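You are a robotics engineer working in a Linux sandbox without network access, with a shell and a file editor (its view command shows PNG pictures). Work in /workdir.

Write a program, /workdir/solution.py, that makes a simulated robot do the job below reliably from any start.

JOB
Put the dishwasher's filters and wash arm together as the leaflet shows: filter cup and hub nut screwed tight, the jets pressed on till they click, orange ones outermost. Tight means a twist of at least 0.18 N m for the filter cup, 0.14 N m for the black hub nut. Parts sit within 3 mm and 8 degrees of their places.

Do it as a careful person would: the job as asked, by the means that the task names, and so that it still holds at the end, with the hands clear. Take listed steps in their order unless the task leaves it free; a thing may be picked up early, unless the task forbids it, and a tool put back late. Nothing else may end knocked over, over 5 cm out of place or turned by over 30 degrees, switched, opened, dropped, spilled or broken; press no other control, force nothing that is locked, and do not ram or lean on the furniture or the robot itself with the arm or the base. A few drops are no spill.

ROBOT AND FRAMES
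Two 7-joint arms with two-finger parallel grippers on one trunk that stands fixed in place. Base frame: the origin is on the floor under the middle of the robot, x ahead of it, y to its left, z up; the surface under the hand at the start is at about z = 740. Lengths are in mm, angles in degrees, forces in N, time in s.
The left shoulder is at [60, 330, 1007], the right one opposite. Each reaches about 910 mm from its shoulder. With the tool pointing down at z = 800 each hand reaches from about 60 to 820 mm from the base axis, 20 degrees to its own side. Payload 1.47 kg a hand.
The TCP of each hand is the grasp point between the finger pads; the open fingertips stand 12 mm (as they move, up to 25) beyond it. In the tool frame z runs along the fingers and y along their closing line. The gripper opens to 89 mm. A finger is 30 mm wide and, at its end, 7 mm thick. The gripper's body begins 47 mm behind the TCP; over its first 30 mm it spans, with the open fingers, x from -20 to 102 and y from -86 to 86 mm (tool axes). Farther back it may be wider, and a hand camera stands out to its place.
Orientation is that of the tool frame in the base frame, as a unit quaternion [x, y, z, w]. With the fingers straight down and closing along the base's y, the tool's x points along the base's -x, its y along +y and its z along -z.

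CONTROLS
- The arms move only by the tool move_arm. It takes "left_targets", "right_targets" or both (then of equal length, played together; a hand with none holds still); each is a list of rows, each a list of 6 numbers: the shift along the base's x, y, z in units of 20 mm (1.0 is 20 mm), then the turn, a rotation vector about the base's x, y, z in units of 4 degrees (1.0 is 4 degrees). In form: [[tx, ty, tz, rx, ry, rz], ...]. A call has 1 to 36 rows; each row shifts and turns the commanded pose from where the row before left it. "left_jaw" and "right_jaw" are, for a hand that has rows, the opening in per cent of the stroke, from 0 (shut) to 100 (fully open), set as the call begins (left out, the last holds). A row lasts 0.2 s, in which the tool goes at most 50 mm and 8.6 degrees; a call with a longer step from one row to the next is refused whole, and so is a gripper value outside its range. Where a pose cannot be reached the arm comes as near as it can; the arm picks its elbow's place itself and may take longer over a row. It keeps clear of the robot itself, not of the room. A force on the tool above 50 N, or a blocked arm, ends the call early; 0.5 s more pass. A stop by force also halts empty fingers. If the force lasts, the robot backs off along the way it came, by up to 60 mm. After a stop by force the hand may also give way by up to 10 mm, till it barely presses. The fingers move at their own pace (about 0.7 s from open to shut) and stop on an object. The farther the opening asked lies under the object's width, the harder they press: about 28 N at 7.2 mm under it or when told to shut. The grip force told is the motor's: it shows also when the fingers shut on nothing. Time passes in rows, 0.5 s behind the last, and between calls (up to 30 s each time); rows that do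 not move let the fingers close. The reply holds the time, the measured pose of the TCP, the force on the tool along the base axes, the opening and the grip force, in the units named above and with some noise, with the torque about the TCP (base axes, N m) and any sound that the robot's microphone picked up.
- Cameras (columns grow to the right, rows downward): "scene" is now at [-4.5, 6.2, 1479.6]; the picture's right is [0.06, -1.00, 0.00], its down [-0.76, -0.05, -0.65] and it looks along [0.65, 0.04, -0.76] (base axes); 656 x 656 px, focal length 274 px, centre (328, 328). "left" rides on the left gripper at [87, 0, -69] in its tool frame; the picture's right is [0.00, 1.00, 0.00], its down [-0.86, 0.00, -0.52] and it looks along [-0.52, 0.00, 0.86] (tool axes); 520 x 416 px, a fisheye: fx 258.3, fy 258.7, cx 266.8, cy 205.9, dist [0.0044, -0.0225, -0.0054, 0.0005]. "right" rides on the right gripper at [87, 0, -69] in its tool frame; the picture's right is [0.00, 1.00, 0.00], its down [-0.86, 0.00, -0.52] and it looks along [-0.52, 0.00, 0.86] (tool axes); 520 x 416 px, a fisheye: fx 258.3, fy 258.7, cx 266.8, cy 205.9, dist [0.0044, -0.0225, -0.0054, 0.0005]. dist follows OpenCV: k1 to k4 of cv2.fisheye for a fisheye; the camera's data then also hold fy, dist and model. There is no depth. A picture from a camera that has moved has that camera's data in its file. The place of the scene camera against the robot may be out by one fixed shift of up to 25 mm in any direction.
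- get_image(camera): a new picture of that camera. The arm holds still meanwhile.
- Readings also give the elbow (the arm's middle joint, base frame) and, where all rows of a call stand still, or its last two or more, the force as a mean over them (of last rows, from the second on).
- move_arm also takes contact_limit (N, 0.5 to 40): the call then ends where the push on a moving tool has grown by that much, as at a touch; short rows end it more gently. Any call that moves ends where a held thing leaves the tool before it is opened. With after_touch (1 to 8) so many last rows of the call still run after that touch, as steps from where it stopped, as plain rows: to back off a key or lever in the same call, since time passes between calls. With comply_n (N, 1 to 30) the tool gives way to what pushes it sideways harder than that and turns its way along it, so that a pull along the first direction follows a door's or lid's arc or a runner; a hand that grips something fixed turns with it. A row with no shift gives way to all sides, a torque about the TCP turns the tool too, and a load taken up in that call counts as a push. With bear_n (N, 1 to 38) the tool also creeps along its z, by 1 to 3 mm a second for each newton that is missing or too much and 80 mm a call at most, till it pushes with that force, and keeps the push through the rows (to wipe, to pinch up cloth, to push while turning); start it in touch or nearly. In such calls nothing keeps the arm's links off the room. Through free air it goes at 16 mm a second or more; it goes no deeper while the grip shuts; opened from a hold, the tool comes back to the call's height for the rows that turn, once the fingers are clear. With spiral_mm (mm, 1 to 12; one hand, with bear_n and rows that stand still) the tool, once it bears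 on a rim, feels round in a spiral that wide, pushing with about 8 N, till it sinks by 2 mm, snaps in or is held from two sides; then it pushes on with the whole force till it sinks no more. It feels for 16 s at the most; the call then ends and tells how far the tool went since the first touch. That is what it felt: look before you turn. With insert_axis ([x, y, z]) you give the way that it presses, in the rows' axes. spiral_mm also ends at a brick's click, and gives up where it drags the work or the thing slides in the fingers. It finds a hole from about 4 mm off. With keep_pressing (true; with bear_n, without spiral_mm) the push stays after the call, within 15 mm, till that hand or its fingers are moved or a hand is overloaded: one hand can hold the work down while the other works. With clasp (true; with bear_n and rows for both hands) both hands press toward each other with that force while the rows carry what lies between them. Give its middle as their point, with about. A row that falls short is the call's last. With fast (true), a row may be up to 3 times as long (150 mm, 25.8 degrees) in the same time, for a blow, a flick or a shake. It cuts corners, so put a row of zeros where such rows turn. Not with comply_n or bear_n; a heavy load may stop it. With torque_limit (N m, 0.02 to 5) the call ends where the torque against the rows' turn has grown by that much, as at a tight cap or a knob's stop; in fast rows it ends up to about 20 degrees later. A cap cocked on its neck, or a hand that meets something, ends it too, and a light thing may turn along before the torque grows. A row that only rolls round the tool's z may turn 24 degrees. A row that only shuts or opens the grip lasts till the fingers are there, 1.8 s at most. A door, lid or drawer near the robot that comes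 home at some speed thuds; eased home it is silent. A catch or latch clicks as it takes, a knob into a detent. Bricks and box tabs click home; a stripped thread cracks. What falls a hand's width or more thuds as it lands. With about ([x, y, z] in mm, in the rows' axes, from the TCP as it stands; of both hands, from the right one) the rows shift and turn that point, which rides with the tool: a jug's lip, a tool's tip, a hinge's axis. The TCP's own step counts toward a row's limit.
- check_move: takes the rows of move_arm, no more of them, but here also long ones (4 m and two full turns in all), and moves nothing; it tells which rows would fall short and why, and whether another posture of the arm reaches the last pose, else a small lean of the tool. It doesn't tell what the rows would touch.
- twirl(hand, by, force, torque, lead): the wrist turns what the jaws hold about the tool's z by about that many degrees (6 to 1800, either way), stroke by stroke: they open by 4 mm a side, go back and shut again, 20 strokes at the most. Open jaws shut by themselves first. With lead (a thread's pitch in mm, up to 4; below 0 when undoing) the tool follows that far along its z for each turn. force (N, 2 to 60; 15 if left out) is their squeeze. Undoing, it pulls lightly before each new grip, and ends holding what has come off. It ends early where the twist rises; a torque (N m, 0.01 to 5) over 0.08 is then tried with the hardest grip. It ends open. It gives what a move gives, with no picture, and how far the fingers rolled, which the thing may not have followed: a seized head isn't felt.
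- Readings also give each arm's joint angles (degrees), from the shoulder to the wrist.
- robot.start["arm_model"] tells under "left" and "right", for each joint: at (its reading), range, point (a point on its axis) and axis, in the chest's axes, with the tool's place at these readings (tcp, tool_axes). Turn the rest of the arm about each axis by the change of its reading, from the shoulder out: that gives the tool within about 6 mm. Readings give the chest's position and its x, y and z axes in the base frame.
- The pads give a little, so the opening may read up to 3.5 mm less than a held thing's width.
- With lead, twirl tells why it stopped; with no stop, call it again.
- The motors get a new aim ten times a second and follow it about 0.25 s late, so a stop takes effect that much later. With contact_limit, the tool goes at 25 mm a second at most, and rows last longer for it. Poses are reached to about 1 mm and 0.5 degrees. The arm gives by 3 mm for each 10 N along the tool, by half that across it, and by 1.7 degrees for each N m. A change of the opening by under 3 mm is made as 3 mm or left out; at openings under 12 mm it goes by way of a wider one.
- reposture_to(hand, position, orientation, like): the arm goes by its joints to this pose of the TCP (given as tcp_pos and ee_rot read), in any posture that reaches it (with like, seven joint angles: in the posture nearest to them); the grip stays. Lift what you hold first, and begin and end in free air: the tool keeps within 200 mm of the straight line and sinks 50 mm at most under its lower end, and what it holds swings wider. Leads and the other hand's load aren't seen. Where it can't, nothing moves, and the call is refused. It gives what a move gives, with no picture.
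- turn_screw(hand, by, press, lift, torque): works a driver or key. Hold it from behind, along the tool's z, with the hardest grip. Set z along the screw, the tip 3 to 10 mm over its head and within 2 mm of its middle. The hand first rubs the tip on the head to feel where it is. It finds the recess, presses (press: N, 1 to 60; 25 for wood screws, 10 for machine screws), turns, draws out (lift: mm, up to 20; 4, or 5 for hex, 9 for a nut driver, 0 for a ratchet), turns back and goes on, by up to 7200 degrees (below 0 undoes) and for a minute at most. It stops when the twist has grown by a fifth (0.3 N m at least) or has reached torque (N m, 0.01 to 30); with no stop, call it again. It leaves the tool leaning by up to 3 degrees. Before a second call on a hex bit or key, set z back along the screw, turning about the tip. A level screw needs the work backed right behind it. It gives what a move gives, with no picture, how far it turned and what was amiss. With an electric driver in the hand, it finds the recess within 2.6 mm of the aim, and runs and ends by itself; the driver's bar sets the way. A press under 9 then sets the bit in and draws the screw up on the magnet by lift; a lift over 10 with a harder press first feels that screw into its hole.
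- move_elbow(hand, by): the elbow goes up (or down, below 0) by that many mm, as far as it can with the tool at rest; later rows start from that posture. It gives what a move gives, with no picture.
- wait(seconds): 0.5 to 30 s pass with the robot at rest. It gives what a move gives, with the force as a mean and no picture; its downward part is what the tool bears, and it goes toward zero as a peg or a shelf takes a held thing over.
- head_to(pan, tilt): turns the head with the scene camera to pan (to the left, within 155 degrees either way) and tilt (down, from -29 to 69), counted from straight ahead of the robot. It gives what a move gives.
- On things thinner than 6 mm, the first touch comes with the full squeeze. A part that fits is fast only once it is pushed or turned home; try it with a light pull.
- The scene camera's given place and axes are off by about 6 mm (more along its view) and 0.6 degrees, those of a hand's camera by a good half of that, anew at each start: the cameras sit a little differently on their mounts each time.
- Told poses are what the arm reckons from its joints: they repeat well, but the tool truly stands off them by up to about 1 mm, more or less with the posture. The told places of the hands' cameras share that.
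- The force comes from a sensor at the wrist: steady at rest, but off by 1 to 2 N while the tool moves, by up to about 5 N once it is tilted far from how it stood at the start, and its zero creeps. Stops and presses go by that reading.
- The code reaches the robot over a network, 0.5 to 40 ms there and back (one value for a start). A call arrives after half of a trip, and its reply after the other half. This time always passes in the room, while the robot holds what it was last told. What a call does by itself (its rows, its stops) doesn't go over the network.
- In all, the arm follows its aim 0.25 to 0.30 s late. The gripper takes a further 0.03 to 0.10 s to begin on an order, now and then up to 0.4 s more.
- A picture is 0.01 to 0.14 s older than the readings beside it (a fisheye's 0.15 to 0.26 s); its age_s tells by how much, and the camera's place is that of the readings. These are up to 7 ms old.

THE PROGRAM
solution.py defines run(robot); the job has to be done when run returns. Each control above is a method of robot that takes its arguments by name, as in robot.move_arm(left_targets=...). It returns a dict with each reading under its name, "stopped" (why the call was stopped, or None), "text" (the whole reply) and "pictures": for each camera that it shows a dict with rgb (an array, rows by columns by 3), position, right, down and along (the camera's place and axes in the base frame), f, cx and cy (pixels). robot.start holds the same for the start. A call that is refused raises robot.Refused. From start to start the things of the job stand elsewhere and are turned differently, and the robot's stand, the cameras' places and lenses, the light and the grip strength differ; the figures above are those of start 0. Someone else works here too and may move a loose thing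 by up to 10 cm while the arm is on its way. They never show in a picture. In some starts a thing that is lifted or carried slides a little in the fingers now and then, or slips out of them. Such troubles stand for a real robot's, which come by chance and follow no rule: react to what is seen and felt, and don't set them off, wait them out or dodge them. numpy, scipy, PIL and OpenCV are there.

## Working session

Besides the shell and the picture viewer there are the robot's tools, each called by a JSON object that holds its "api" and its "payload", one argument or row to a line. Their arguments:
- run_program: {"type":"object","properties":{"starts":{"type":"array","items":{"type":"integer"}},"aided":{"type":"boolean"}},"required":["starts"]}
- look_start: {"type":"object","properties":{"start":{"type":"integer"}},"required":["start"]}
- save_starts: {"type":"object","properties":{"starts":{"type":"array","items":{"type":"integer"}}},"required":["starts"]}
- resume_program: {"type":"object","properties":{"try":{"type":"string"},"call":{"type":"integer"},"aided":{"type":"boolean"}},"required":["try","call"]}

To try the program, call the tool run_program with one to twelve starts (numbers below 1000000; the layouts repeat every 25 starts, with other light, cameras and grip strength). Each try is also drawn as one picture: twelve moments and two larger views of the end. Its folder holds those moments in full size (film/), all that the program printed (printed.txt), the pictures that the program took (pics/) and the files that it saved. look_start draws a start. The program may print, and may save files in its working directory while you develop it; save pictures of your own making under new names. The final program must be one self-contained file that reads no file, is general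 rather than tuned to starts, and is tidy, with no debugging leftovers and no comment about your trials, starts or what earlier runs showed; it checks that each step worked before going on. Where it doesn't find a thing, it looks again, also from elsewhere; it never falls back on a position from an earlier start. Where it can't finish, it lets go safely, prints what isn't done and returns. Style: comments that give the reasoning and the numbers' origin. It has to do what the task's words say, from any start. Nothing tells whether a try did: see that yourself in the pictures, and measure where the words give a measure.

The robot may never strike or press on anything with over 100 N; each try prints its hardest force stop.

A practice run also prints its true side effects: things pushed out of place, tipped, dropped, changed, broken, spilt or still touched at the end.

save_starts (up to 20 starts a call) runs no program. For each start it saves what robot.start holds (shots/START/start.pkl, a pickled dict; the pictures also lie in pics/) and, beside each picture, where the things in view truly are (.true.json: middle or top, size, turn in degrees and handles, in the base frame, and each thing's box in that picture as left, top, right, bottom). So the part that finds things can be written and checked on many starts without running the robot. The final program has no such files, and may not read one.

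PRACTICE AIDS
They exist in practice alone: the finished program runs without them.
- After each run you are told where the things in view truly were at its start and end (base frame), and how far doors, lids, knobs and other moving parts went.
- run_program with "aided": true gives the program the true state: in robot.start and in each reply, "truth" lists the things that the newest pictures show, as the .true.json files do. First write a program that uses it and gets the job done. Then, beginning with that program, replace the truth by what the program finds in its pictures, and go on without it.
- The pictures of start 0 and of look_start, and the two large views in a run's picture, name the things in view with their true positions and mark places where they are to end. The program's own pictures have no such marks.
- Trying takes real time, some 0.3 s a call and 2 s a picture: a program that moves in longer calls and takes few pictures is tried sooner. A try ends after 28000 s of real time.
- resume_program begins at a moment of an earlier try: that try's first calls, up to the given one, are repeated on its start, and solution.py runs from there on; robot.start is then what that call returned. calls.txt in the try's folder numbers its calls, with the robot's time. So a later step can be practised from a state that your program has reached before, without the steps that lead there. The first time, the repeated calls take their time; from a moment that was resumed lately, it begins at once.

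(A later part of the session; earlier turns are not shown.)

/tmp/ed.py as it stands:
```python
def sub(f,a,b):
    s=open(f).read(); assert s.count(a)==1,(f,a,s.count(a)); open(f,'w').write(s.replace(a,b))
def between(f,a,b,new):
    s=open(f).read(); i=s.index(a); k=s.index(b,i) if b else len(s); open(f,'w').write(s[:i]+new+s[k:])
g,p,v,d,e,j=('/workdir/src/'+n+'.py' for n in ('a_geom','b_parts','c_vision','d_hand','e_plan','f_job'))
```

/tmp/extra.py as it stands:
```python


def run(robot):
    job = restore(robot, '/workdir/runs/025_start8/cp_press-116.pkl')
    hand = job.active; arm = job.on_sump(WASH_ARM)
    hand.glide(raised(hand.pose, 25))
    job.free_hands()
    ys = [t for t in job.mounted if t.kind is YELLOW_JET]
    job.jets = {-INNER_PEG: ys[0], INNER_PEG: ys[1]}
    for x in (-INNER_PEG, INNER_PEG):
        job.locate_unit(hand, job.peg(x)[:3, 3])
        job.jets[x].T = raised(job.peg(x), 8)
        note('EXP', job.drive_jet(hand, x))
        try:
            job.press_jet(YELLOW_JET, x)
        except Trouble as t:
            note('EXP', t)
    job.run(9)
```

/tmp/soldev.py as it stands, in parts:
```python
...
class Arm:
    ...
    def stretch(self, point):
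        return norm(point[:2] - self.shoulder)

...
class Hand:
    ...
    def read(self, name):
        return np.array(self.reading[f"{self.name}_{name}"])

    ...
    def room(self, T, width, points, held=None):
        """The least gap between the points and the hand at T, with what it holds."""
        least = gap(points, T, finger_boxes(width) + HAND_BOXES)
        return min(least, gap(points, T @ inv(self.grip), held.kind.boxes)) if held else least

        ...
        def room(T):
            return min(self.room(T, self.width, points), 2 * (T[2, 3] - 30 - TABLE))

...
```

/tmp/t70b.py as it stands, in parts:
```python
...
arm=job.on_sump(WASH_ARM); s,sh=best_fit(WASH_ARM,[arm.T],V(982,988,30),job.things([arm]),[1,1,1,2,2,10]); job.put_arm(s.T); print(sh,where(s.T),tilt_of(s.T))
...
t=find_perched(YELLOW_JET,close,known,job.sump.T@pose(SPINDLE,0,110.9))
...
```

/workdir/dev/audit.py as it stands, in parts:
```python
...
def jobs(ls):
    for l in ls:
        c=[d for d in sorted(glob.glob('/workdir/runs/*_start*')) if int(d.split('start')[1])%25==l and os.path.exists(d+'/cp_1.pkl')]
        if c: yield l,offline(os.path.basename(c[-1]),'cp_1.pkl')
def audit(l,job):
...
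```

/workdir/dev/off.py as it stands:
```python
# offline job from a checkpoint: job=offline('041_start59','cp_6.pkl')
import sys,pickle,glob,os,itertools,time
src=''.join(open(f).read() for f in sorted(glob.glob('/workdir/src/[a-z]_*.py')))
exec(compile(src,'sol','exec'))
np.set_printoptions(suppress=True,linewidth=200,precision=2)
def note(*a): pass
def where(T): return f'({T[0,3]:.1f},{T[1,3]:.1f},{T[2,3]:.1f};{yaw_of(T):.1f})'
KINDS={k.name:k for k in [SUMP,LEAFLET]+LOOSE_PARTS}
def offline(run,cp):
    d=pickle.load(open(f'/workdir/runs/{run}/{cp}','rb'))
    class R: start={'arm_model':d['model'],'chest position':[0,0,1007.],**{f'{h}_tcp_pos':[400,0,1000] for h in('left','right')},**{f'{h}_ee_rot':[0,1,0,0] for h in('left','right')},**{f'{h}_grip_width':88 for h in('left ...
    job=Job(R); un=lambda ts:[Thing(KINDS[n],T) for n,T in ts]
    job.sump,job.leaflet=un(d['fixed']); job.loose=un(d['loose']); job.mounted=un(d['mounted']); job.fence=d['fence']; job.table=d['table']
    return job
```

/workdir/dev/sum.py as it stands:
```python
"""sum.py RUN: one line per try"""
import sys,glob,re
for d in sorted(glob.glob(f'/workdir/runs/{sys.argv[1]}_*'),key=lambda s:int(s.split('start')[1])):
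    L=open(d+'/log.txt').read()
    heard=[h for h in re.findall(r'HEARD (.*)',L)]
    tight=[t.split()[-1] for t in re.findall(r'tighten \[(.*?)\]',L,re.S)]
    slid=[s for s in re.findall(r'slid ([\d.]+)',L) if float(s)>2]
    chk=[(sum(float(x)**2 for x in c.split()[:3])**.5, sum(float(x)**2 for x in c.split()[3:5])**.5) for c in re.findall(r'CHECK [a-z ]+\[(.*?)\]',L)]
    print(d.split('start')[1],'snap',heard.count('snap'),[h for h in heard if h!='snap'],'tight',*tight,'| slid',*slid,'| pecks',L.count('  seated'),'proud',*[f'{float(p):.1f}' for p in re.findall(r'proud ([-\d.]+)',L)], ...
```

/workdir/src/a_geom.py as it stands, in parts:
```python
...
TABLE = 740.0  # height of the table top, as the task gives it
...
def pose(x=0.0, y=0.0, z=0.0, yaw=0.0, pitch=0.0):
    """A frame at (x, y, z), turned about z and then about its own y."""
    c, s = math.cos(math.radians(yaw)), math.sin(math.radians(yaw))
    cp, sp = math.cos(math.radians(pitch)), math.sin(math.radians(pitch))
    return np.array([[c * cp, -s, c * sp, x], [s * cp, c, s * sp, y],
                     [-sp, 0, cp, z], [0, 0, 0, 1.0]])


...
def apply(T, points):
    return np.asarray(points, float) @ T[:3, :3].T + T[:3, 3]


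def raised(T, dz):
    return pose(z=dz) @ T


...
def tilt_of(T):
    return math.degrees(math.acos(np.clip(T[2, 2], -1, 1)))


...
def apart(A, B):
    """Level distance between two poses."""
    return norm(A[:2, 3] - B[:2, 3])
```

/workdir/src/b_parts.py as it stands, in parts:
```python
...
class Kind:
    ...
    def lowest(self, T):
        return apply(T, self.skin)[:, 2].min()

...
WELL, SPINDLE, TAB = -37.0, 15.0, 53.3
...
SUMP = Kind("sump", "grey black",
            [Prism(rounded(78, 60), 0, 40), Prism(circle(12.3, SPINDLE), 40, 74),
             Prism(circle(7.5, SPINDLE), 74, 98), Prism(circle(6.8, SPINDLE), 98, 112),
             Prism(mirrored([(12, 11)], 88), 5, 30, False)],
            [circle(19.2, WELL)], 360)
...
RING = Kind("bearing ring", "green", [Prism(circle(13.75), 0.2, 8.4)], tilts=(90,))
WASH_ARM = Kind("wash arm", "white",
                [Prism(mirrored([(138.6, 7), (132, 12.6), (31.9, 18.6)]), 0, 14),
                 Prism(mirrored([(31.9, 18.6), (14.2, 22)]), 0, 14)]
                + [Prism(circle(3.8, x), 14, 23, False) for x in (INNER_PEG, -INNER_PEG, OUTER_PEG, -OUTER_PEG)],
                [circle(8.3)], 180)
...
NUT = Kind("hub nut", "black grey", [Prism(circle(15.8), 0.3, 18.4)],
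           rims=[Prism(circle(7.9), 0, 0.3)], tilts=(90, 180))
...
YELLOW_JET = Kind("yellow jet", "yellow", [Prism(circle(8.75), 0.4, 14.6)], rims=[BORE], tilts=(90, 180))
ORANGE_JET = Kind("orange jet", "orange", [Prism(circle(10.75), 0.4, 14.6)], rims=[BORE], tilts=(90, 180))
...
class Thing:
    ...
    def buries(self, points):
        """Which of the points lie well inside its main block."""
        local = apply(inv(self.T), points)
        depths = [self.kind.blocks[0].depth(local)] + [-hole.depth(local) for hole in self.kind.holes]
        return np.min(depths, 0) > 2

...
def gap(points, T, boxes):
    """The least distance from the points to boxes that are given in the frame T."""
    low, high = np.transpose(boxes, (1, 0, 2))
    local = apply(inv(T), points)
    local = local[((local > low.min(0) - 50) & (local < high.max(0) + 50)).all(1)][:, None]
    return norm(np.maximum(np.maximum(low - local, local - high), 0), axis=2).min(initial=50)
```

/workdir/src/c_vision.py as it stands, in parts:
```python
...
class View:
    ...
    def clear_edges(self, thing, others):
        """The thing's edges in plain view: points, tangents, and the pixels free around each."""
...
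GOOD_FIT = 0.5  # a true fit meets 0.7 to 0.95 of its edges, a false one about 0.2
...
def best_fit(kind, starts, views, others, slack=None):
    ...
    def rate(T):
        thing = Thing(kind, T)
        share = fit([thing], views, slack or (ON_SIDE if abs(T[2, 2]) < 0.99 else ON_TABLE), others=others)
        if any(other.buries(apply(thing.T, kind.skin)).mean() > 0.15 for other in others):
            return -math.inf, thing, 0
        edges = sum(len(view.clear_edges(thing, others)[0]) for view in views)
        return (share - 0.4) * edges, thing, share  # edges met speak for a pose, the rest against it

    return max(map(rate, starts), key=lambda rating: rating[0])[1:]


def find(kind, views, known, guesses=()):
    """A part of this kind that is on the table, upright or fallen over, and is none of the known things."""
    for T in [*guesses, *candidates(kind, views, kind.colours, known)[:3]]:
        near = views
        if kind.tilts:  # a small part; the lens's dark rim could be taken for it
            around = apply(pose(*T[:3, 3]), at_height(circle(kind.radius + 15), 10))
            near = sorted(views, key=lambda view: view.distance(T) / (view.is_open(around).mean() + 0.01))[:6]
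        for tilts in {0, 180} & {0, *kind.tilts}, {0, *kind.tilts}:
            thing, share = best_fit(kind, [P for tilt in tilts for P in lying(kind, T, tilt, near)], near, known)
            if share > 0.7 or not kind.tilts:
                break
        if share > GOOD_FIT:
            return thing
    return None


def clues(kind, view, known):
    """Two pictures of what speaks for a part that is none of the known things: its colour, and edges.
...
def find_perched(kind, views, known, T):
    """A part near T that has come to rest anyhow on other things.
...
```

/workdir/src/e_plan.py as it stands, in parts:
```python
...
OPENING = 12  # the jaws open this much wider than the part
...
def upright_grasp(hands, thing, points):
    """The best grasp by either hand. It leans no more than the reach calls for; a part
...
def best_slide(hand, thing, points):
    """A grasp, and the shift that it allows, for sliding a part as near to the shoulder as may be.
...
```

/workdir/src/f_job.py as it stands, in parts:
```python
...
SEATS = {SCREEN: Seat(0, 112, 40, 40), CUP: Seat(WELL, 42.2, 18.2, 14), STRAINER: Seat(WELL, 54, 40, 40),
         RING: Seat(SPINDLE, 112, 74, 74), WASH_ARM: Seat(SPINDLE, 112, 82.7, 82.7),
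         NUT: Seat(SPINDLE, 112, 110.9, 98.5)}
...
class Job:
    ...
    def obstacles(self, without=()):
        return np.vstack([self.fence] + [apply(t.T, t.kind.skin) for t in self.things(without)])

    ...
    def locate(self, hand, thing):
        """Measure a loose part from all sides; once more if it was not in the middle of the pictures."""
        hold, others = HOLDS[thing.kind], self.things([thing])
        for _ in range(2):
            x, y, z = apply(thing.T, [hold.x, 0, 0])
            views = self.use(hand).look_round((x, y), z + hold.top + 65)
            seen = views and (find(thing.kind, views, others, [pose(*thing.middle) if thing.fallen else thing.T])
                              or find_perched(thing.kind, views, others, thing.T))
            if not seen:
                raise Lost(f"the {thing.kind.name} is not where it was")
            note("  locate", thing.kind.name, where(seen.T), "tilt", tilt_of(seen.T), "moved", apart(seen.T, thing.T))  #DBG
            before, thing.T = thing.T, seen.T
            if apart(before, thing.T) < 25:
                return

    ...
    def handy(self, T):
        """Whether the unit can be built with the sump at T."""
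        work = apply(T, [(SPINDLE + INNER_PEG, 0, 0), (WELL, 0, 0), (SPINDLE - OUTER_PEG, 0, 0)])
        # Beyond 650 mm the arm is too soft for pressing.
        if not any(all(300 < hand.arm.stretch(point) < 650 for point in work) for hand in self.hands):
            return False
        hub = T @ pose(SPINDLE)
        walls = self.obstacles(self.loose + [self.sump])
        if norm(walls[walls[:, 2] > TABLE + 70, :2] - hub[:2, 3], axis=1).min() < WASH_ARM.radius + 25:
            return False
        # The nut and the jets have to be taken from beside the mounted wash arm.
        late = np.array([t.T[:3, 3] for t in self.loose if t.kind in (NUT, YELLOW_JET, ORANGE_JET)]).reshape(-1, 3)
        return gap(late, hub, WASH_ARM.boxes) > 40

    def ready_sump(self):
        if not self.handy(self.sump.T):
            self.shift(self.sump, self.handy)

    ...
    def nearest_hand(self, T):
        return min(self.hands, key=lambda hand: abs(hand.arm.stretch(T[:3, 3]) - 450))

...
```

```bash
cd /workdir; python - <<'E'
exec(open('/tmp/ed.py').read())
between(j,'        # The nut and the jets have to be taken from beside the mounted wash arm.','    def ready_sump','''        # The parts nearby have to be taken from beside the sump; the nut and the jets, from beside the wash arm.
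        late = [thing for thing in self.loose if thing.kind in (NUT, YELLOW_JET, ORANGE_JET)]
        if any(gap(thing.T[None, :3, 3], hub, WASH_ARM.boxes) <= 40 for thing in late):
            return False
        unit = [apply(T, SUMP.skin), apply(raised(hub, SEATS[WASH_ARM].end), WASH_ARM.skin)]
        for thing in [t for t in self.loose if apart(t.T, hub) < 200]:
            points = np.vstack([walls, *unit[:1 + (thing in late)]])
            grasp = upright_grasp(self.hands, thing, points)
            # 3 mm are needed, and the sump may come to stand as far from its place.
            if grasp.cost == math.inf or grasp.hand.room(grasp.T, grasp.hold.width + OPENING, points) < 6:
                return False
        return True

''')
sub(v,'''        if share > GOOD_FIT:
            return thing
    return None


def clues''','''        # One view alone tells no height: it may show a part of the same colour that is on the unit.
        if share > GOOD_FIT and sum(len(view.clear_edges(thing, known)[0]) > 10 for view in near) > 1:
            return thing
    return None


def clues''')
E
(OMP_NUM_THREADS=1 python dev/audit.py $(seq 0 11) > /tmp/b1.txt 2>&1 &  OMP_NUM_THREADS=1 python dev/audit.py $(seq 12 24) > /tmp/b2.txt 2>&1; wait); cat /tmp/b1.txt /tmp/b2.txt; python /tmp/t70b.py | tail -7
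```

```text
0 (704.2,234.5,740.3;-42.8) -> (679.6,228.6,740.0;77.2) 0.5s []
1 (645.1,74.4,739.6;16.3) -> (399.6,282.6,740.0;76.3) 29.5s ['yellow jet room 9.1 cost 1.0']
2 (611.9,62.7,739.3;-0.4) -> (410.0,31.6,740.0;-60.4) 1.7s []
3 (710.4,-32.0,739.7;-77.8) -> (581.6,-44.4,740.0;-17.8) 1.7s []
4 (582.8,7.1,739.9;105.5) -> stays 0.7s []
5 (423.2,58.7,740.1;162.8) -> stays 0.1s []
6 (560.0,-126.5,740.0;-87.4) -> stays 0.2s ['orange jet room 9.2 cost 1.0']
7 (648.2,0.1,740.2;3.8) -> (610.0,21.6,740.0;63.8) 0.9s []
8 (479.0,-14.4,739.7;143.3) -> stays 0.2s []
9 (732.9,109.2,739.6;-31.2) -> (673.6,192.6,740.0;-91.2) 1.2s ['hub nut room 5.6 cost 1.7']
10 (545.2,139.8,739.4;-164.7) -> stays 0.2s []
11 (675.5,54.4,739.8;34.4) -> (639.6,71.6,740.0;64.4) 1.1s []
12 (433.0,64.5,740.0;48.8) -> stays 0.3s []
13 (478.7,231.9,739.9;-98.0) -> stays 0.2s []
14 (442.7,-39.2,739.9;5.3) -> (450.0,-30.4,740.0;35.3) 0.3s []
15 (496.8,-8.5,739.9;-134.2) -> stays 0.2s []
16 (614.3,95.4,739.9;-167.7) -> (622.6,91.6,740.0;72.3) 0.2s ['orange jet room 9.7 cost 1.7']
17 (673.1,-16.1,740.0;-92.0) -> (619.6,-13.4,740.0;118.0) 1.4s []
19 (660.4,173.2,740.0;6.3) -> (659.6,168.6,740.0;66.3) 0.4s []
20 (708.2,153.7,740.0;168.6) -> (622.6,160.6,740.0;-131.4) 0.9s ['yellow jet room 9.7 cost 1.7']
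22 (627.3,4.2,740.0;-94.2) -> (470.0,121.6,740.0;85.8) 2.2s ['bearing ring room -1.0 cost inf']
23 (565.3,-30.0,739.8;-5.5) -> (550.0,-32.4,740.0;-5.5) 0.7s ['wash arm room 9.5 cost 1.7']
mounted yellow (574.7,137.5,837.7;18.0)
3 ['(698.9,179.5,926.0;46.5)', '(698.2,179.9,926.0;166.6)', '(698.8,178.7,926.1;-73.4)']
cands ['(510.0,49.0,740.0;0.0)']
find None
  perched yellow jet 0.92 0.54 (698.6,179.5,845.7;-67.9) tilt 87.84
left 17.36614759486741 ('(710.7,181.9,866.0;-169.2)', 10.000000000000028) Hold(x=0, tips=0, top=0, width=np.float64(17.572697734278925))
right 19.239093400464846 ('(696.6,179.2,867.0;-169.2)', 44.99999999999997) Hold(x=0, tips=0, top=0, width=np.float64(17.572697734278925))
```

```bash
cd /workdir; cat > /tmp/t.py <<'E'
__name__='x'
exec(open('/workdir/dev/audit.py').read())
for l,job in jobs([1]):
    T=pose(619.6,82.6,740,46.3); hub=T@pose(SPINDLE); walls=job.obstacles(job.loose+[job.sump])
    unit = [apply(T, SUMP.skin), apply(raised(hub, SEATS[WASH_ARM].end), WASH_ARM.skin)]
    for t in job.loose:
        for pts in (walls,np.vstack([walls,unit[0]]),np.vstack([walls,*unit])):
            g=upright_grasp(job.hands,t,pts)
            print(t.kind.name,where(t.T),round(apart(t.T,hub)),g.cost,g.T is not None and (g.hand.name,round(180-tilt_of(g.T)),g.hand.room(g.T,g.hold.width+OPENING,pts)))
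for l,job in jobs([22]):
    job.sump.T=pose(470,121.6,740,85.8)
    t=[t for t in job.loose if t.kind is RING][0]; print(where(t.T),[h.arm.stretch(t.middle) for h in job.hands])
    for h in job.hands:
        try: g,s=best_slide(h,t,job.obstacles([t])); print(h.name,g.cost,s[:2,3],180-tilt_of(g.T))
        except Trouble as x: print(h.name,x)
    print(job.nearest_hand(t.T).name)
E
python /tmp/t.py; grep -n -i "ring" runs/041_start47/log.txt | head
```

```text
screen (567.2,389.5,740.3;138.5) 303 2.3274794485710816e-21 ('left', 0, np.float64(50.0))
screen (567.2,389.5,740.3;138.5) 303 2.3274794485710816e-21 ('left', 0, np.float64(50.0))
screen (567.2,389.5,740.3;138.5) 303 2.3274794485710816e-21 ('left', 0, np.float64(50.0))
wash arm (704.5,-189.6,740.0;85.1) 293 0.7308337197830277 ('right', 0, np.float64(50.0))
wash arm (704.5,-189.6,740.0;85.1) 293 0.7308337197830277 ('right', 0, np.float64(50.0))
wash arm (704.5,-189.6,740.0;85.1) 293 0.7308337197830277 ('right', 0, np.float64(50.0))
filter cup (672.5,520.6,739.9;-10.8) 429 0.6096494718148786 ('left', 0, np.float64(50.0))
filter cup (672.5,520.6,739.9;-10.8) 429 0.6096494718148786 ('left', 0, np.float64(50.0))
filter cup (672.5,520.6,739.9;-10.8) 429 0.6096494718148786 ('left', 0, np.float64(50.0))
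strainer (744.4,298.6,739.4;32.6) 235 1.3139542840507963 ('left', 0, np.float64(50.0))
strainer (744.4,298.6,739.4;32.6) 235 1.3139542840507963 ('left', 0, np.float64(50.0))
strainer (744.4,298.6,739.4;32.6) 235 2.285179983132355 ('left', 0, np.float64(6.694555306274805))
bearing ring (708.5,397.0,740.3;3.1) 314 0.6797796327394955 ('left', 0, np.float64(50.0))
bearing ring (708.5,397.0,740.3;3.1) 314 0.6797796327394955 ('left', 0, np.float64(50.0))
bearing ring (708.5,397.0,740.3;3.1) 314 0.6797796327394955 ('left', 0, np.float64(50.0))
yellow jet (619.2,223.9,739.9;3.1) 131 0.12755411820591006 ('left', 0, np.float64(50.0))
yellow jet (619.2,223.9,739.9;3.1) 131 0.12755411820591006 ('left', 0, np.float64(17.17334976837671))
yellow jet (619.2,223.9,739.9;3.1) 131 0.35891702076226106 ('left', 0, np.float64(24.68196880232152))
yellow jet (431.7,153.7,740.0;5.6) 207 3.2311742677852644e-26 ('left', 0, np.float64(50.0))
yellow jet (431.7,153.7,740.0;5.6) 207 3.2311742677852644e-26 ('left', 0, np.float64(36.328895517095475))
yellow jet (431.7,153.7,740.0;5.6) 207 3.2311742677852644e-26 ('left', 0, np.float64(26.919863282489477))
orange jet (492.8,242.7,739.8;6.3) 203 0.0 ('left', 0, np.float64(50.0))
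orange jet (492.8,242.7,739.8;6.3) 203 0.0 ('left', 0, np.float64(50.0))
orange jet (492.8,242.7,739.8;6.3) 203 0.0 ('left', 0, np.float64(50.0))
orange jet (510.0,-41.9,754.5;6.1) 181 inf False
orange jet (510.0,-41.9,754.5;6.1) 181 inf False
orange jet (510.0,-41.9,754.5;6.1) 181 inf False
hub nut (436.9,-194.4,739.9;1.3) 347 3.2311742677852644e-26 ('right', 0, np.float64(50.0))
hub nut (436.9,-194.4,739.9;1.3) 347 3.2311742677852644e-26 ('right', 0, np.float64(50.0))
hub nut (436.9,-194.4,739.9;1.3) 347 3.2311742677852644e-26 ('right', 0, np.float64(50.0))
(742.0,25.1,739.5;3.0) [np.float64(746.9963644238813), np.float64(768.8097964460195)]
left 1.3135015605193772 [-127.8    57.15] 24.999999998776673
right 1.459467692639812 [-124.18  -64.65] 24.999999998639737
left
4: 166.9 stock [('leaflet', '(810.0,13.0,740.0;1.0)', 0), ('sump', '(627.3,4.2,740.0;-94.2)', 0), ('screen', '(444.0,-50.6,739.9;157.7)', 0), ('wash arm', '(716.5,-357.5,740.0;93.8)', 0), ('filter cup', '(575.8,234.5,740.2;-1.5)', 0), ('strainer', '(437.1,324.5,740.1;-5.0)', 0), ('bearing ring', '(742.0,25.1,739.5;3.0)', 0), ('yellow jet', '(565.4,129.4,740.1;-13.1)', 0), ('yellow jet', '(410.8,-202.7,739.4;14.4)', 0), ('orange jet', '(740.5,-70.9,739.8;4.0)', 0), ('orange jet', '(579.8,-228.3,739.8;12.7)', 0), ('hub nut', '(478.9,-260.4,739.2;-2.0)', 0)] missing []
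77: 659.7   locate bearing ring (741.6,25.2,740.0;-0.7) tilt 0.00 moved 0.41
78: 659.7 TROUBLE the bearing ring cannot be taken where it is
79: 672.7   locate bearing ring (741.7,25.2,740.1;3.6) tilt 0.00 moved 0.10
80: 672.7 TROUBLE the bearing ring cannot be taken where it is
81: 686.0   locate bearing ring (741.7,25.0,740.2;2.7) tilt 0.00 moved 0.21
82: 686.0 TROUBLE the bearing ring cannot be taken where it is
83: 699.2   locate bearing ring (741.9,25.1,740.2;10.1) tilt 0.00 moved 0.17
84: 699.2 TROUBLE the bearing ring cannot be taken where it is
85: 713.0   locate bearing ring (741.9,25.2,740.2;9.1) tilt 0.00 moved 0.12
```

```bash
cd /workdir; python - <<'E'
exec(open('/tmp/ed.py').read())
sub(v,'''        # One view alone tells no height: it may show a part of the same colour that is on the unit.
        if share > GOOD_FIT and sum(len(view.clear_edges(thing, known)[0]) > 10 for view in near) > 1:
''','''        if share > GOOD_FIT:
''')
sub(v,'''        if any(other.buries(apply(thing.T, kind.skin)).mean() > 0.15 for other in others):
            return -math.inf, thing, 0
        edges = sum(len(view.clear_edges(thing, others)[0]) for view in views)
''','''        edges = sum(len(view.clear_edges(thing, others)[0]) for view in views)
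        # A whole outline has over 30 edges; a scrap of one may belong to the thing that would hide the rest.
        if edges < 20 or any(other.buries(apply(thing.T, kind.skin)).mean() > 0.15 for other in others):
            return -math.inf, thing, 0
''')
sub(j,'''            seen = views and (find(thing.kind, views, others, [pose(*thing.middle) if thing.fallen else thing.T])
                              or find_perched(thing.kind, views, others, thing.T))
            if not seen:''','''            seen = None
            if views and thing.kind.lowest(thing.T) < TABLE + 20:  # else it lies on the unit
                seen = find(thing.kind, views, others, [pose(*thing.middle) if thing.fallen else thing.T])
            seen = seen or views and find_perched(thing.kind, views, others, thing.T)
            if not seen:''')
sub(j,"for thing in [t for t in self.loose if apart(t.T, hub) < 200]:","for thing in [t for t in self.loose if apart(t.T, hub) < 200 and not t.fallen]:")
E
python /tmp/t70b.py | tail -5; OMP_NUM_THREADS=1 python dev/audit.py 1 22; grep -n "Job.locate\|self.locate(" src/f_job.py; cat dev/hooks.py; cat build.sh
```

```text
cands ['(510.0,49.0,740.0;0.0)']
find None
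  perched yellow jet 0.91 0.53 (698.6,179.5,845.7;-167.9) tilt 87.87
left 17.361782102768736 ('(710.6,181.9,866.0;-169.2)', 10.000000000000028) Hold(x=0, tips=0, top=0, width=np.float64(17.583873825445373))
right 19.234291547227503 ('(696.6,179.2,867.0;-169.2)', 44.99999999999997) Hold(x=0, tips=0, top=0, width=np.float64(17.583873825445373))
1 (645.1,74.4,739.6;16.3) -> (619.6,82.6,740.0;46.3) 0.4s []
22 (627.3,4.2,740.0;-94.2) -> (470.0,121.6,740.0;85.8) 2.2s ['bearing ring room -1.0 cost inf']
269:        self.locate(hand, thing)
280:        self.locate(hand, thing)
294:        self.locate(hand, thing)
366:            self.locate(self.nearest_hand(thing.T), thing)
376:                self.locate(grasp.hand, thing)


import pickle, time
np.set_printoptions(suppress=True, linewidth=220, precision=2)
_log = open('log.txt', 'w'); _trace = open('trace.txt', 'w'); _state = dict(t=0, n=0, pics=[])
def _fmt(a):
    if isinstance(a, (float, np.floating)): return f'{a:.2f}'
    return str(a)
def note(*a):
    line = f"{_state['t']:6.1f} " + ' '.join(map(_fmt, a))
    for f in (_log, _trace): print(line, file=f, flush=True)
def where(T): return f'({T[0,3]:.1f},{T[1,3]:.1f},{T[2,3]:.1f};{yaw_of(T):.1f})'
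def trace(hand, control, arguments):
    r = hand.reading; _state['t'] = r['t']
    a = {k: (np.round(np.sum(v, 0) * [20, 20, 20, 4, 4, 4], 1).tolist() if k.endswith('targets') else v) for k, v in arguments.items() if k not in ('hand', 'like', 'orientation', 'position')}
    print(f"{r['t']:6.1f}   > {hand.name[0]} {control[:4]} {list(a.values())} {where(hand.pose)} e{(hand.pose - hand.aim)[:3, 3].round(1).tolist()} F{hand.read('ft_force').tolist()} T{hand.read('ft_torque').tolist()} w{hand.width} {(r['stopped'] or '')[:70]} {r.get('heard') or ''}", file=_trace, flush=True)
    if r.get('heard'): note('HEARD', r['heard'])
def trace_press(h): print('         press', h.read('ft_force'), h.read('tcp_pos'), h.heard, file=_trace)
def keep(hand, picture):
    _state['n'] += 1
    print(f"         pic {_state['n']}", file=_trace)
    pickle.dump(dict(hand=hand.name, pic=picture, T=hand.pose, width=hand.width, mount=hand.camera.mount, table=hand.camera.table, held=hand.held and (hand.held.kind.name, hand.held.T), t=_state['t']), open(f"v{_state['n']:03d}.pkl", 'wb'))
_KINDS = {k.name: k for k in [SUMP, LEAFLET] + LOOSE_PARTS}
def checkpoint(job, name, hand=None):
    note('CHECKPOINT', name)
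    if not job.sump: return
    pack = lambda ts: [(t.kind.name, t.T) for t in ts if t]
    pickle.dump(dict(fixed=pack([job.sump, job.leaflet]), loose=pack(job.loose), mounted=pack(job.mounted), fence=job.fence, jets={x: job.mounted.index(t) for x, t in job.jets.items()}, clicked=job.clicked, table=job.table,
        cams=[(h.camera.mount, h.camera.table) for h in job.hands], model=job.hands[0].robot.start['arm_model'], t=_state['t'], hand=hand and (job.hands.index(hand), job.loose.index(hand.held), hand.grip)), open(f"cp_{name.split()[-1]}.pkl", 'wb'))
def restore(robot, path):
    d = pickle.load(open(path, 'rb')); robot.start['arm_model'] = d['model']; job = Job(robot)
    un = lambda ts: [Thing(_KINDS[n], T) for n, T in ts]
    job.sump, job.leaflet = un(d['fixed']); job.loose = un(d['loose']); job.mounted = un(d['mounted']); job.fence = d['fence']; job.table = d['table']; job.jets = {x: job.mounted[i] for x, i in d.get('jets', {}).items()}; job.clicked = d.get('clicked', set())
    for h, (m, t) in zip(job.hands, d['cams']): h.camera.mount = m; h.camera.table = t
    if d['hand']:
        h = job.active = job.hands[d['hand'][0]]; h.held = job.loose[d['hand'][1]]; h.grip = d['hand'][2]
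    return job
#!/bin/bash
# build.sh [final | extra.py]
cd /workdir
if [ "$1" = final ]; then cat src/[a-z]_*.py | grep -v '#DBG$' > solution.py; else cat src/[a-z]_*.py dev/hooks.py $1 > solution.py; fi
python -m py_compile solution.py
```

```bash
cd /workdir; ./build.sh
```

```text
(no output)
```

{"api": "run_program", "payload": {
  "starts": [70,72]
}}

```text
start 70: the program ran to its end; ended at 1539 s after 1164 calls; force stops 0; side effects: none; picture: runs/047_start70/film.png
truly, at the start (base frame, mm): dishwasher sump middle [697.0, 155.0, 796.0], turned 168.0 degrees; steel filter screen middle [464.0, 26.0, 750.0], turned -91.0 degrees; blue strainer middle [414.0, 427.0, 754.0], turned 165.0 degrees; green bearing ring middle [709.0, 340.0, 744.0], turned -94.0 degrees; white wash arm middle [745.0, -225.0, 751.0], turned -89.0 degrees; filter cup middle [488.0, 351.0, 760.0], turned -80.0 degrees; black hub nut middle [700.0, -8.0, 749.0], turned 122.0 degrees; yellow jet middle [733.0, 283.0, 747.0], turned 87.0 degrees; yellow jet middle [552.0, -216.0, 747.0], turned 180.0 degrees; orange jet middle [513.0, 221.0, 747.0], turned -2.0 degrees; orange jet middle [655.0, 47.0, 747.0], turned 25.0 degrees
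truly, at the end (base frame, mm): dishwasher sump middle [629.0, 155.0, 796.0], turned 18.0 degrees; steel filter screen middle [618.0, 152.0, 790.0], turned 19.0 degrees; blue strainer middle [584.0, 140.0, 794.0], turned -163.0 degrees; white wash arm middle [633.0, 157.0, 834.0], turned -161.0 degrees; filter cup middle [583.0, 140.0, 774.0], turned 104.0 degrees; black hub nut middle [632.0, 157.0, 848.0], turned -76.0 degrees; yellow jet middle [691.0, 177.0, 844.0], turned -153.0 degrees; yellow jet middle [574.0, 136.0, 844.0], turned 175.0 degrees; orange jet middle [742.0, 195.0, 845.0], turned 86.0 degrees; orange jet middle [523.0, 118.0, 845.0], turned 130.0 degrees
The unit is put together.

start 72: the program ran to its end; ended at 1758 s after 1313 calls; force stops 0; side effects: none; picture: runs/047_start72/film.png
truly, at the start (base frame, mm): dishwasher sump middle [626.0, -8.0, 796.0], turned -94.0 degrees; steel filter screen middle [444.0, -51.0, 750.0], turned 158.0 degrees; blue strainer middle [438.0, 323.0, 754.0], turned 174.0 degrees; green bearing ring middle [742.0, 24.0, 744.0], turned 146.0 degrees; white wash arm middle [716.0, -358.0, 751.0], turned -86.0 degrees; filter cup middle [576.0, 233.0, 760.0], turned 124.0 degrees; black hub nut middle [478.0, -261.0, 749.0], turned -122.0 degrees; yellow jet middle [565.0, 129.0, 747.0], turned -130.0 degrees; yellow jet middle [411.0, -203.0, 747.0], turned 122.0 degrees; orange jet middle [740.0, -72.0, 747.0], turned -55.0 degrees; orange jet middle [579.0, -229.0, 747.0], turned 101.0 degrees
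truly, at the end (base frame, mm): dishwasher sump middle [621.0, -139.0, 796.0], turned -35.0 degrees; steel filter screen middle [611.0, -133.0, 790.0], turned -34.0 degrees; blue strainer middle [581.0, -112.0, 794.0], turned 146.0 degrees; green bearing ring middle [624.0, -142.0, 818.0], turned 98.0 degrees; white wash arm middle [624.0, -142.0, 834.0], turned 145.0 degrees; filter cup middle [581.0, -112.0, 774.0], turned -1.0 degrees; black hub nut middle [623.0, -141.0, 848.0], turned -108.0 degrees; yellow jet middle [573.0, -106.0, 844.0], turned 92.0 degrees; yellow jet middle [675.0, -177.0, 844.0], turned -52.0 degrees; orange jet middle [529.0, -75.0, 844.0], turned -180.0 degrees; orange jet middle [719.0, -209.0, 844.0], turned -170.0 degrees
Trying again: the bearing ring is no longer in the fingers.
The unit is put together.
```

```bash
cd /workdir; ./build.sh final; python dev/sum.py 047; cat runs/047_start7*/printed.txt
```

```text
70 snap 4 [] tight 0.44 0.31 | slid | pecks 6 proud -0.7 -0.8 0.5 -0.5 | chk 0.9 1.2 | fit 0.93 0.67 0.81
72 snap 4 [] tight 0.65 0.28 | slid | pecks 6 proud 0.1 -0.3 0.2 0.2 | chk 1.2 1.8 | fit 0.81 0.67 0.54
The unit is put together.
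Trying again: the bearing ring is no longer in the fingers.
The unit is put together.
```

```bash
cd /workdir; md5sum solution.py; cp -r src bak/src_047; grep -n "shift\|slide\|TROUBLE\|proud\|HEARD\|perched" runs/047_start72/log.txt | cut -c1-200; echo; grep -n "shift\|slide\|TROUBLE\|proud\|HEARD\|perched\|rock" runs/047_start70/log.txt | cut -c1-200
```

```text
7a51895dbeadcf8b11d0c73f0f29bdd1  solution.py
7: 194.9 shift sump right 0.00 (626.7,3.4,739.9;-94.4) to (622.4,-140.9,818.2;-34.4) leans 0.00 0.00
66: 537.0 slide bearing ring left Hold(x=0, tips=1.5, top=8.4, width=27.5) (741.6,23.0,740.1;4.9) by [-127.64   57.51] leans 45.00
69: 585.3 shift bearing ring left 0.00 (612.8,81.6,740.0;2.7) to (590.0,60.8,766.6;47.7) leans 0.00 0.00
80: 656.3 TROUBLE the bearing ring is no longer in the fingers
146:1149.0   proud 0.13 [-1.5 -0.1 10.8] off [ 0.07 -0.32 -0.13]
151:1210.4 HEARD snap
169:1294.2   proud -0.29 [ 0.7 -0.8  9.4] off [-0.1   0.39  0.3 ]
174:1355.2 HEARD snap
192:1453.2   proud 0.18 [-0.5  0.1  9.1] off [-0.94 -0.28 -0.1 ]
197:1515.2 HEARD snap
207:1575.5 shift orange jet right 0.00 (739.5,-71.4,739.7;-7.4) to (648.3,-41.9,771.2;-127.4) leans 4.00 4.00
224:1684.5   proud 0.20 [-1.4  0.   9.2] off [-0.64  0.12 -0.25]
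229:1739.9 HEARD snap

7: 188.8 shift sump left 0.00 (707.6,152.6,739.8;168.6) to (630.8,156.4,818.2;18.6) leans 0.00 0.00
72: 559.0 shift wash arm right 0.00 (744.8,-225.5,740.1;91.2) to (574.8,-70.2,766.2;121.2) leans 0.00 0.00
91: 672.6 shift hub nut right 0.00 (699.9,-8.9,739.9;-1.4) to (610.0,-13.1,768.4;88.6) leans 0.00 0.00
130: 957.1   rock 5 [-0.3 -0.1  3.1]
131: 964.0   proud -0.69 [-0.8  0.1  9.2] off [-0.17  0.1   0.68]
135:1006.4   rock 8 [-2.  -0.2  4.6]
136:1017.9 HEARD snap
143:1051.0 shift yellow jet right 0.00 (552.1,-216.6,740.0;-17.8) to (490.0,-160.2,769.3;-152.8) leans 0.00 0.00
159:1150.9   rock 5 [ 0.  -0.3  2.8]
160:1157.9   proud -0.81 [0.5 0.4 9.3] off [-0.16  0.49  0.83]
164:1201.4   rock 7 [-0.4 -0.3  3.5]
165:1221.0 HEARD snap
182:1291.5   rock 5 [-0.6 -0.4  4.2]
183:1298.4   proud 0.53 [-1.  -0.5  9.8] off [-0.17  0.51 -0.55]
187:1340.5   rock 7 [-0.6 -0.2  3.8]
188:1352.0 HEARD snap
208:1457.2   rock 5 [0.4 0.3 3. ]
209:1464.2   proud -0.46 [-0.8 -0.6  9.2] off [-0.41  0.16  0.42]
213:1507.0   rock 6 [-0.4 -0.1  3.8]
214:1520.9 HEARD snap
```

View /workdir/runs/047_start72/film.png

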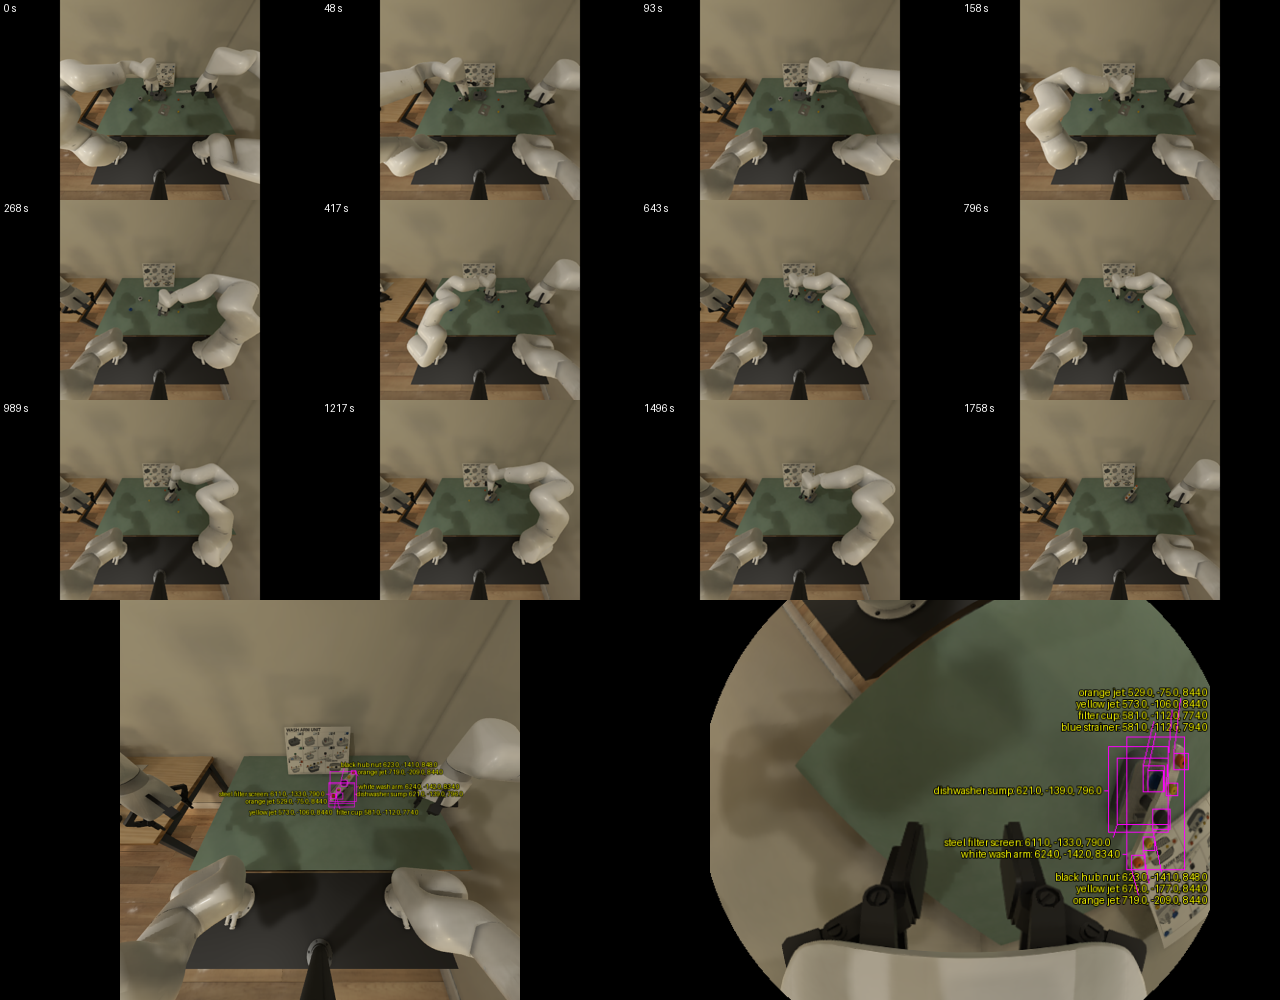

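```bash
cd /workdir; for d in runs/046_* runs/047_*; do echo $d $(stat -c '%y' $d/solution.py | cut -c12-19) $(ls -tr --time-style=+%T -l $d/pics | sed -n '2p;$p' | awk '{print $6}') $(stat -c '%y' $d/film.png | cut -c12-19) $( [ -f $d/v001.pkl ] && stat -c '%y' $d/v001.pkl $d/log.txt | cut -c12-19); done; grep -c DBG solution.py; grep -n "note(\|checkpoint(\|trace(\|pickle\|open(" solution.py; awk 'length>120' solution.py | wc -l; df -h /workdir | tail -1
```

```text
runs/046_start70 04:44:17 00:00:00 00:00:00 00:00:00
runs/046_start72 04:44:17 00:00:00 00:00:00 00:00:00
runs/046_start73 04:44:14 00:00:00 00:00:00 00:00:00
runs/046_start76 04:44:33 00:00:00 00:00:00 00:00:00
runs/046_start79 04:44:31 00:00:00 00:00:00 00:00:00
runs/046_start84 04:44:17 00:00:00 00:00:00 00:00:00
runs/047_start70 05:53:10 00:00:00 00:00:00 00:00:00 05:53:16 06:35:51
runs/047_start72 05:53:10 00:00:00 00:00:00 00:00:00 05:53:17 06:40:48
0
389:    def is_open(self, points):
408:        keep &= self.is_open(world)
569:            near = sorted(views, key=lambda view: view.distance(T) / (view.is_open(around).mean() + 0.01))[:6]
1133:                view.pick(view.shades(), view.project(middle[view.is_open(middle)]))
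0
/dev/vda        252G   15G   67G  18% /
```

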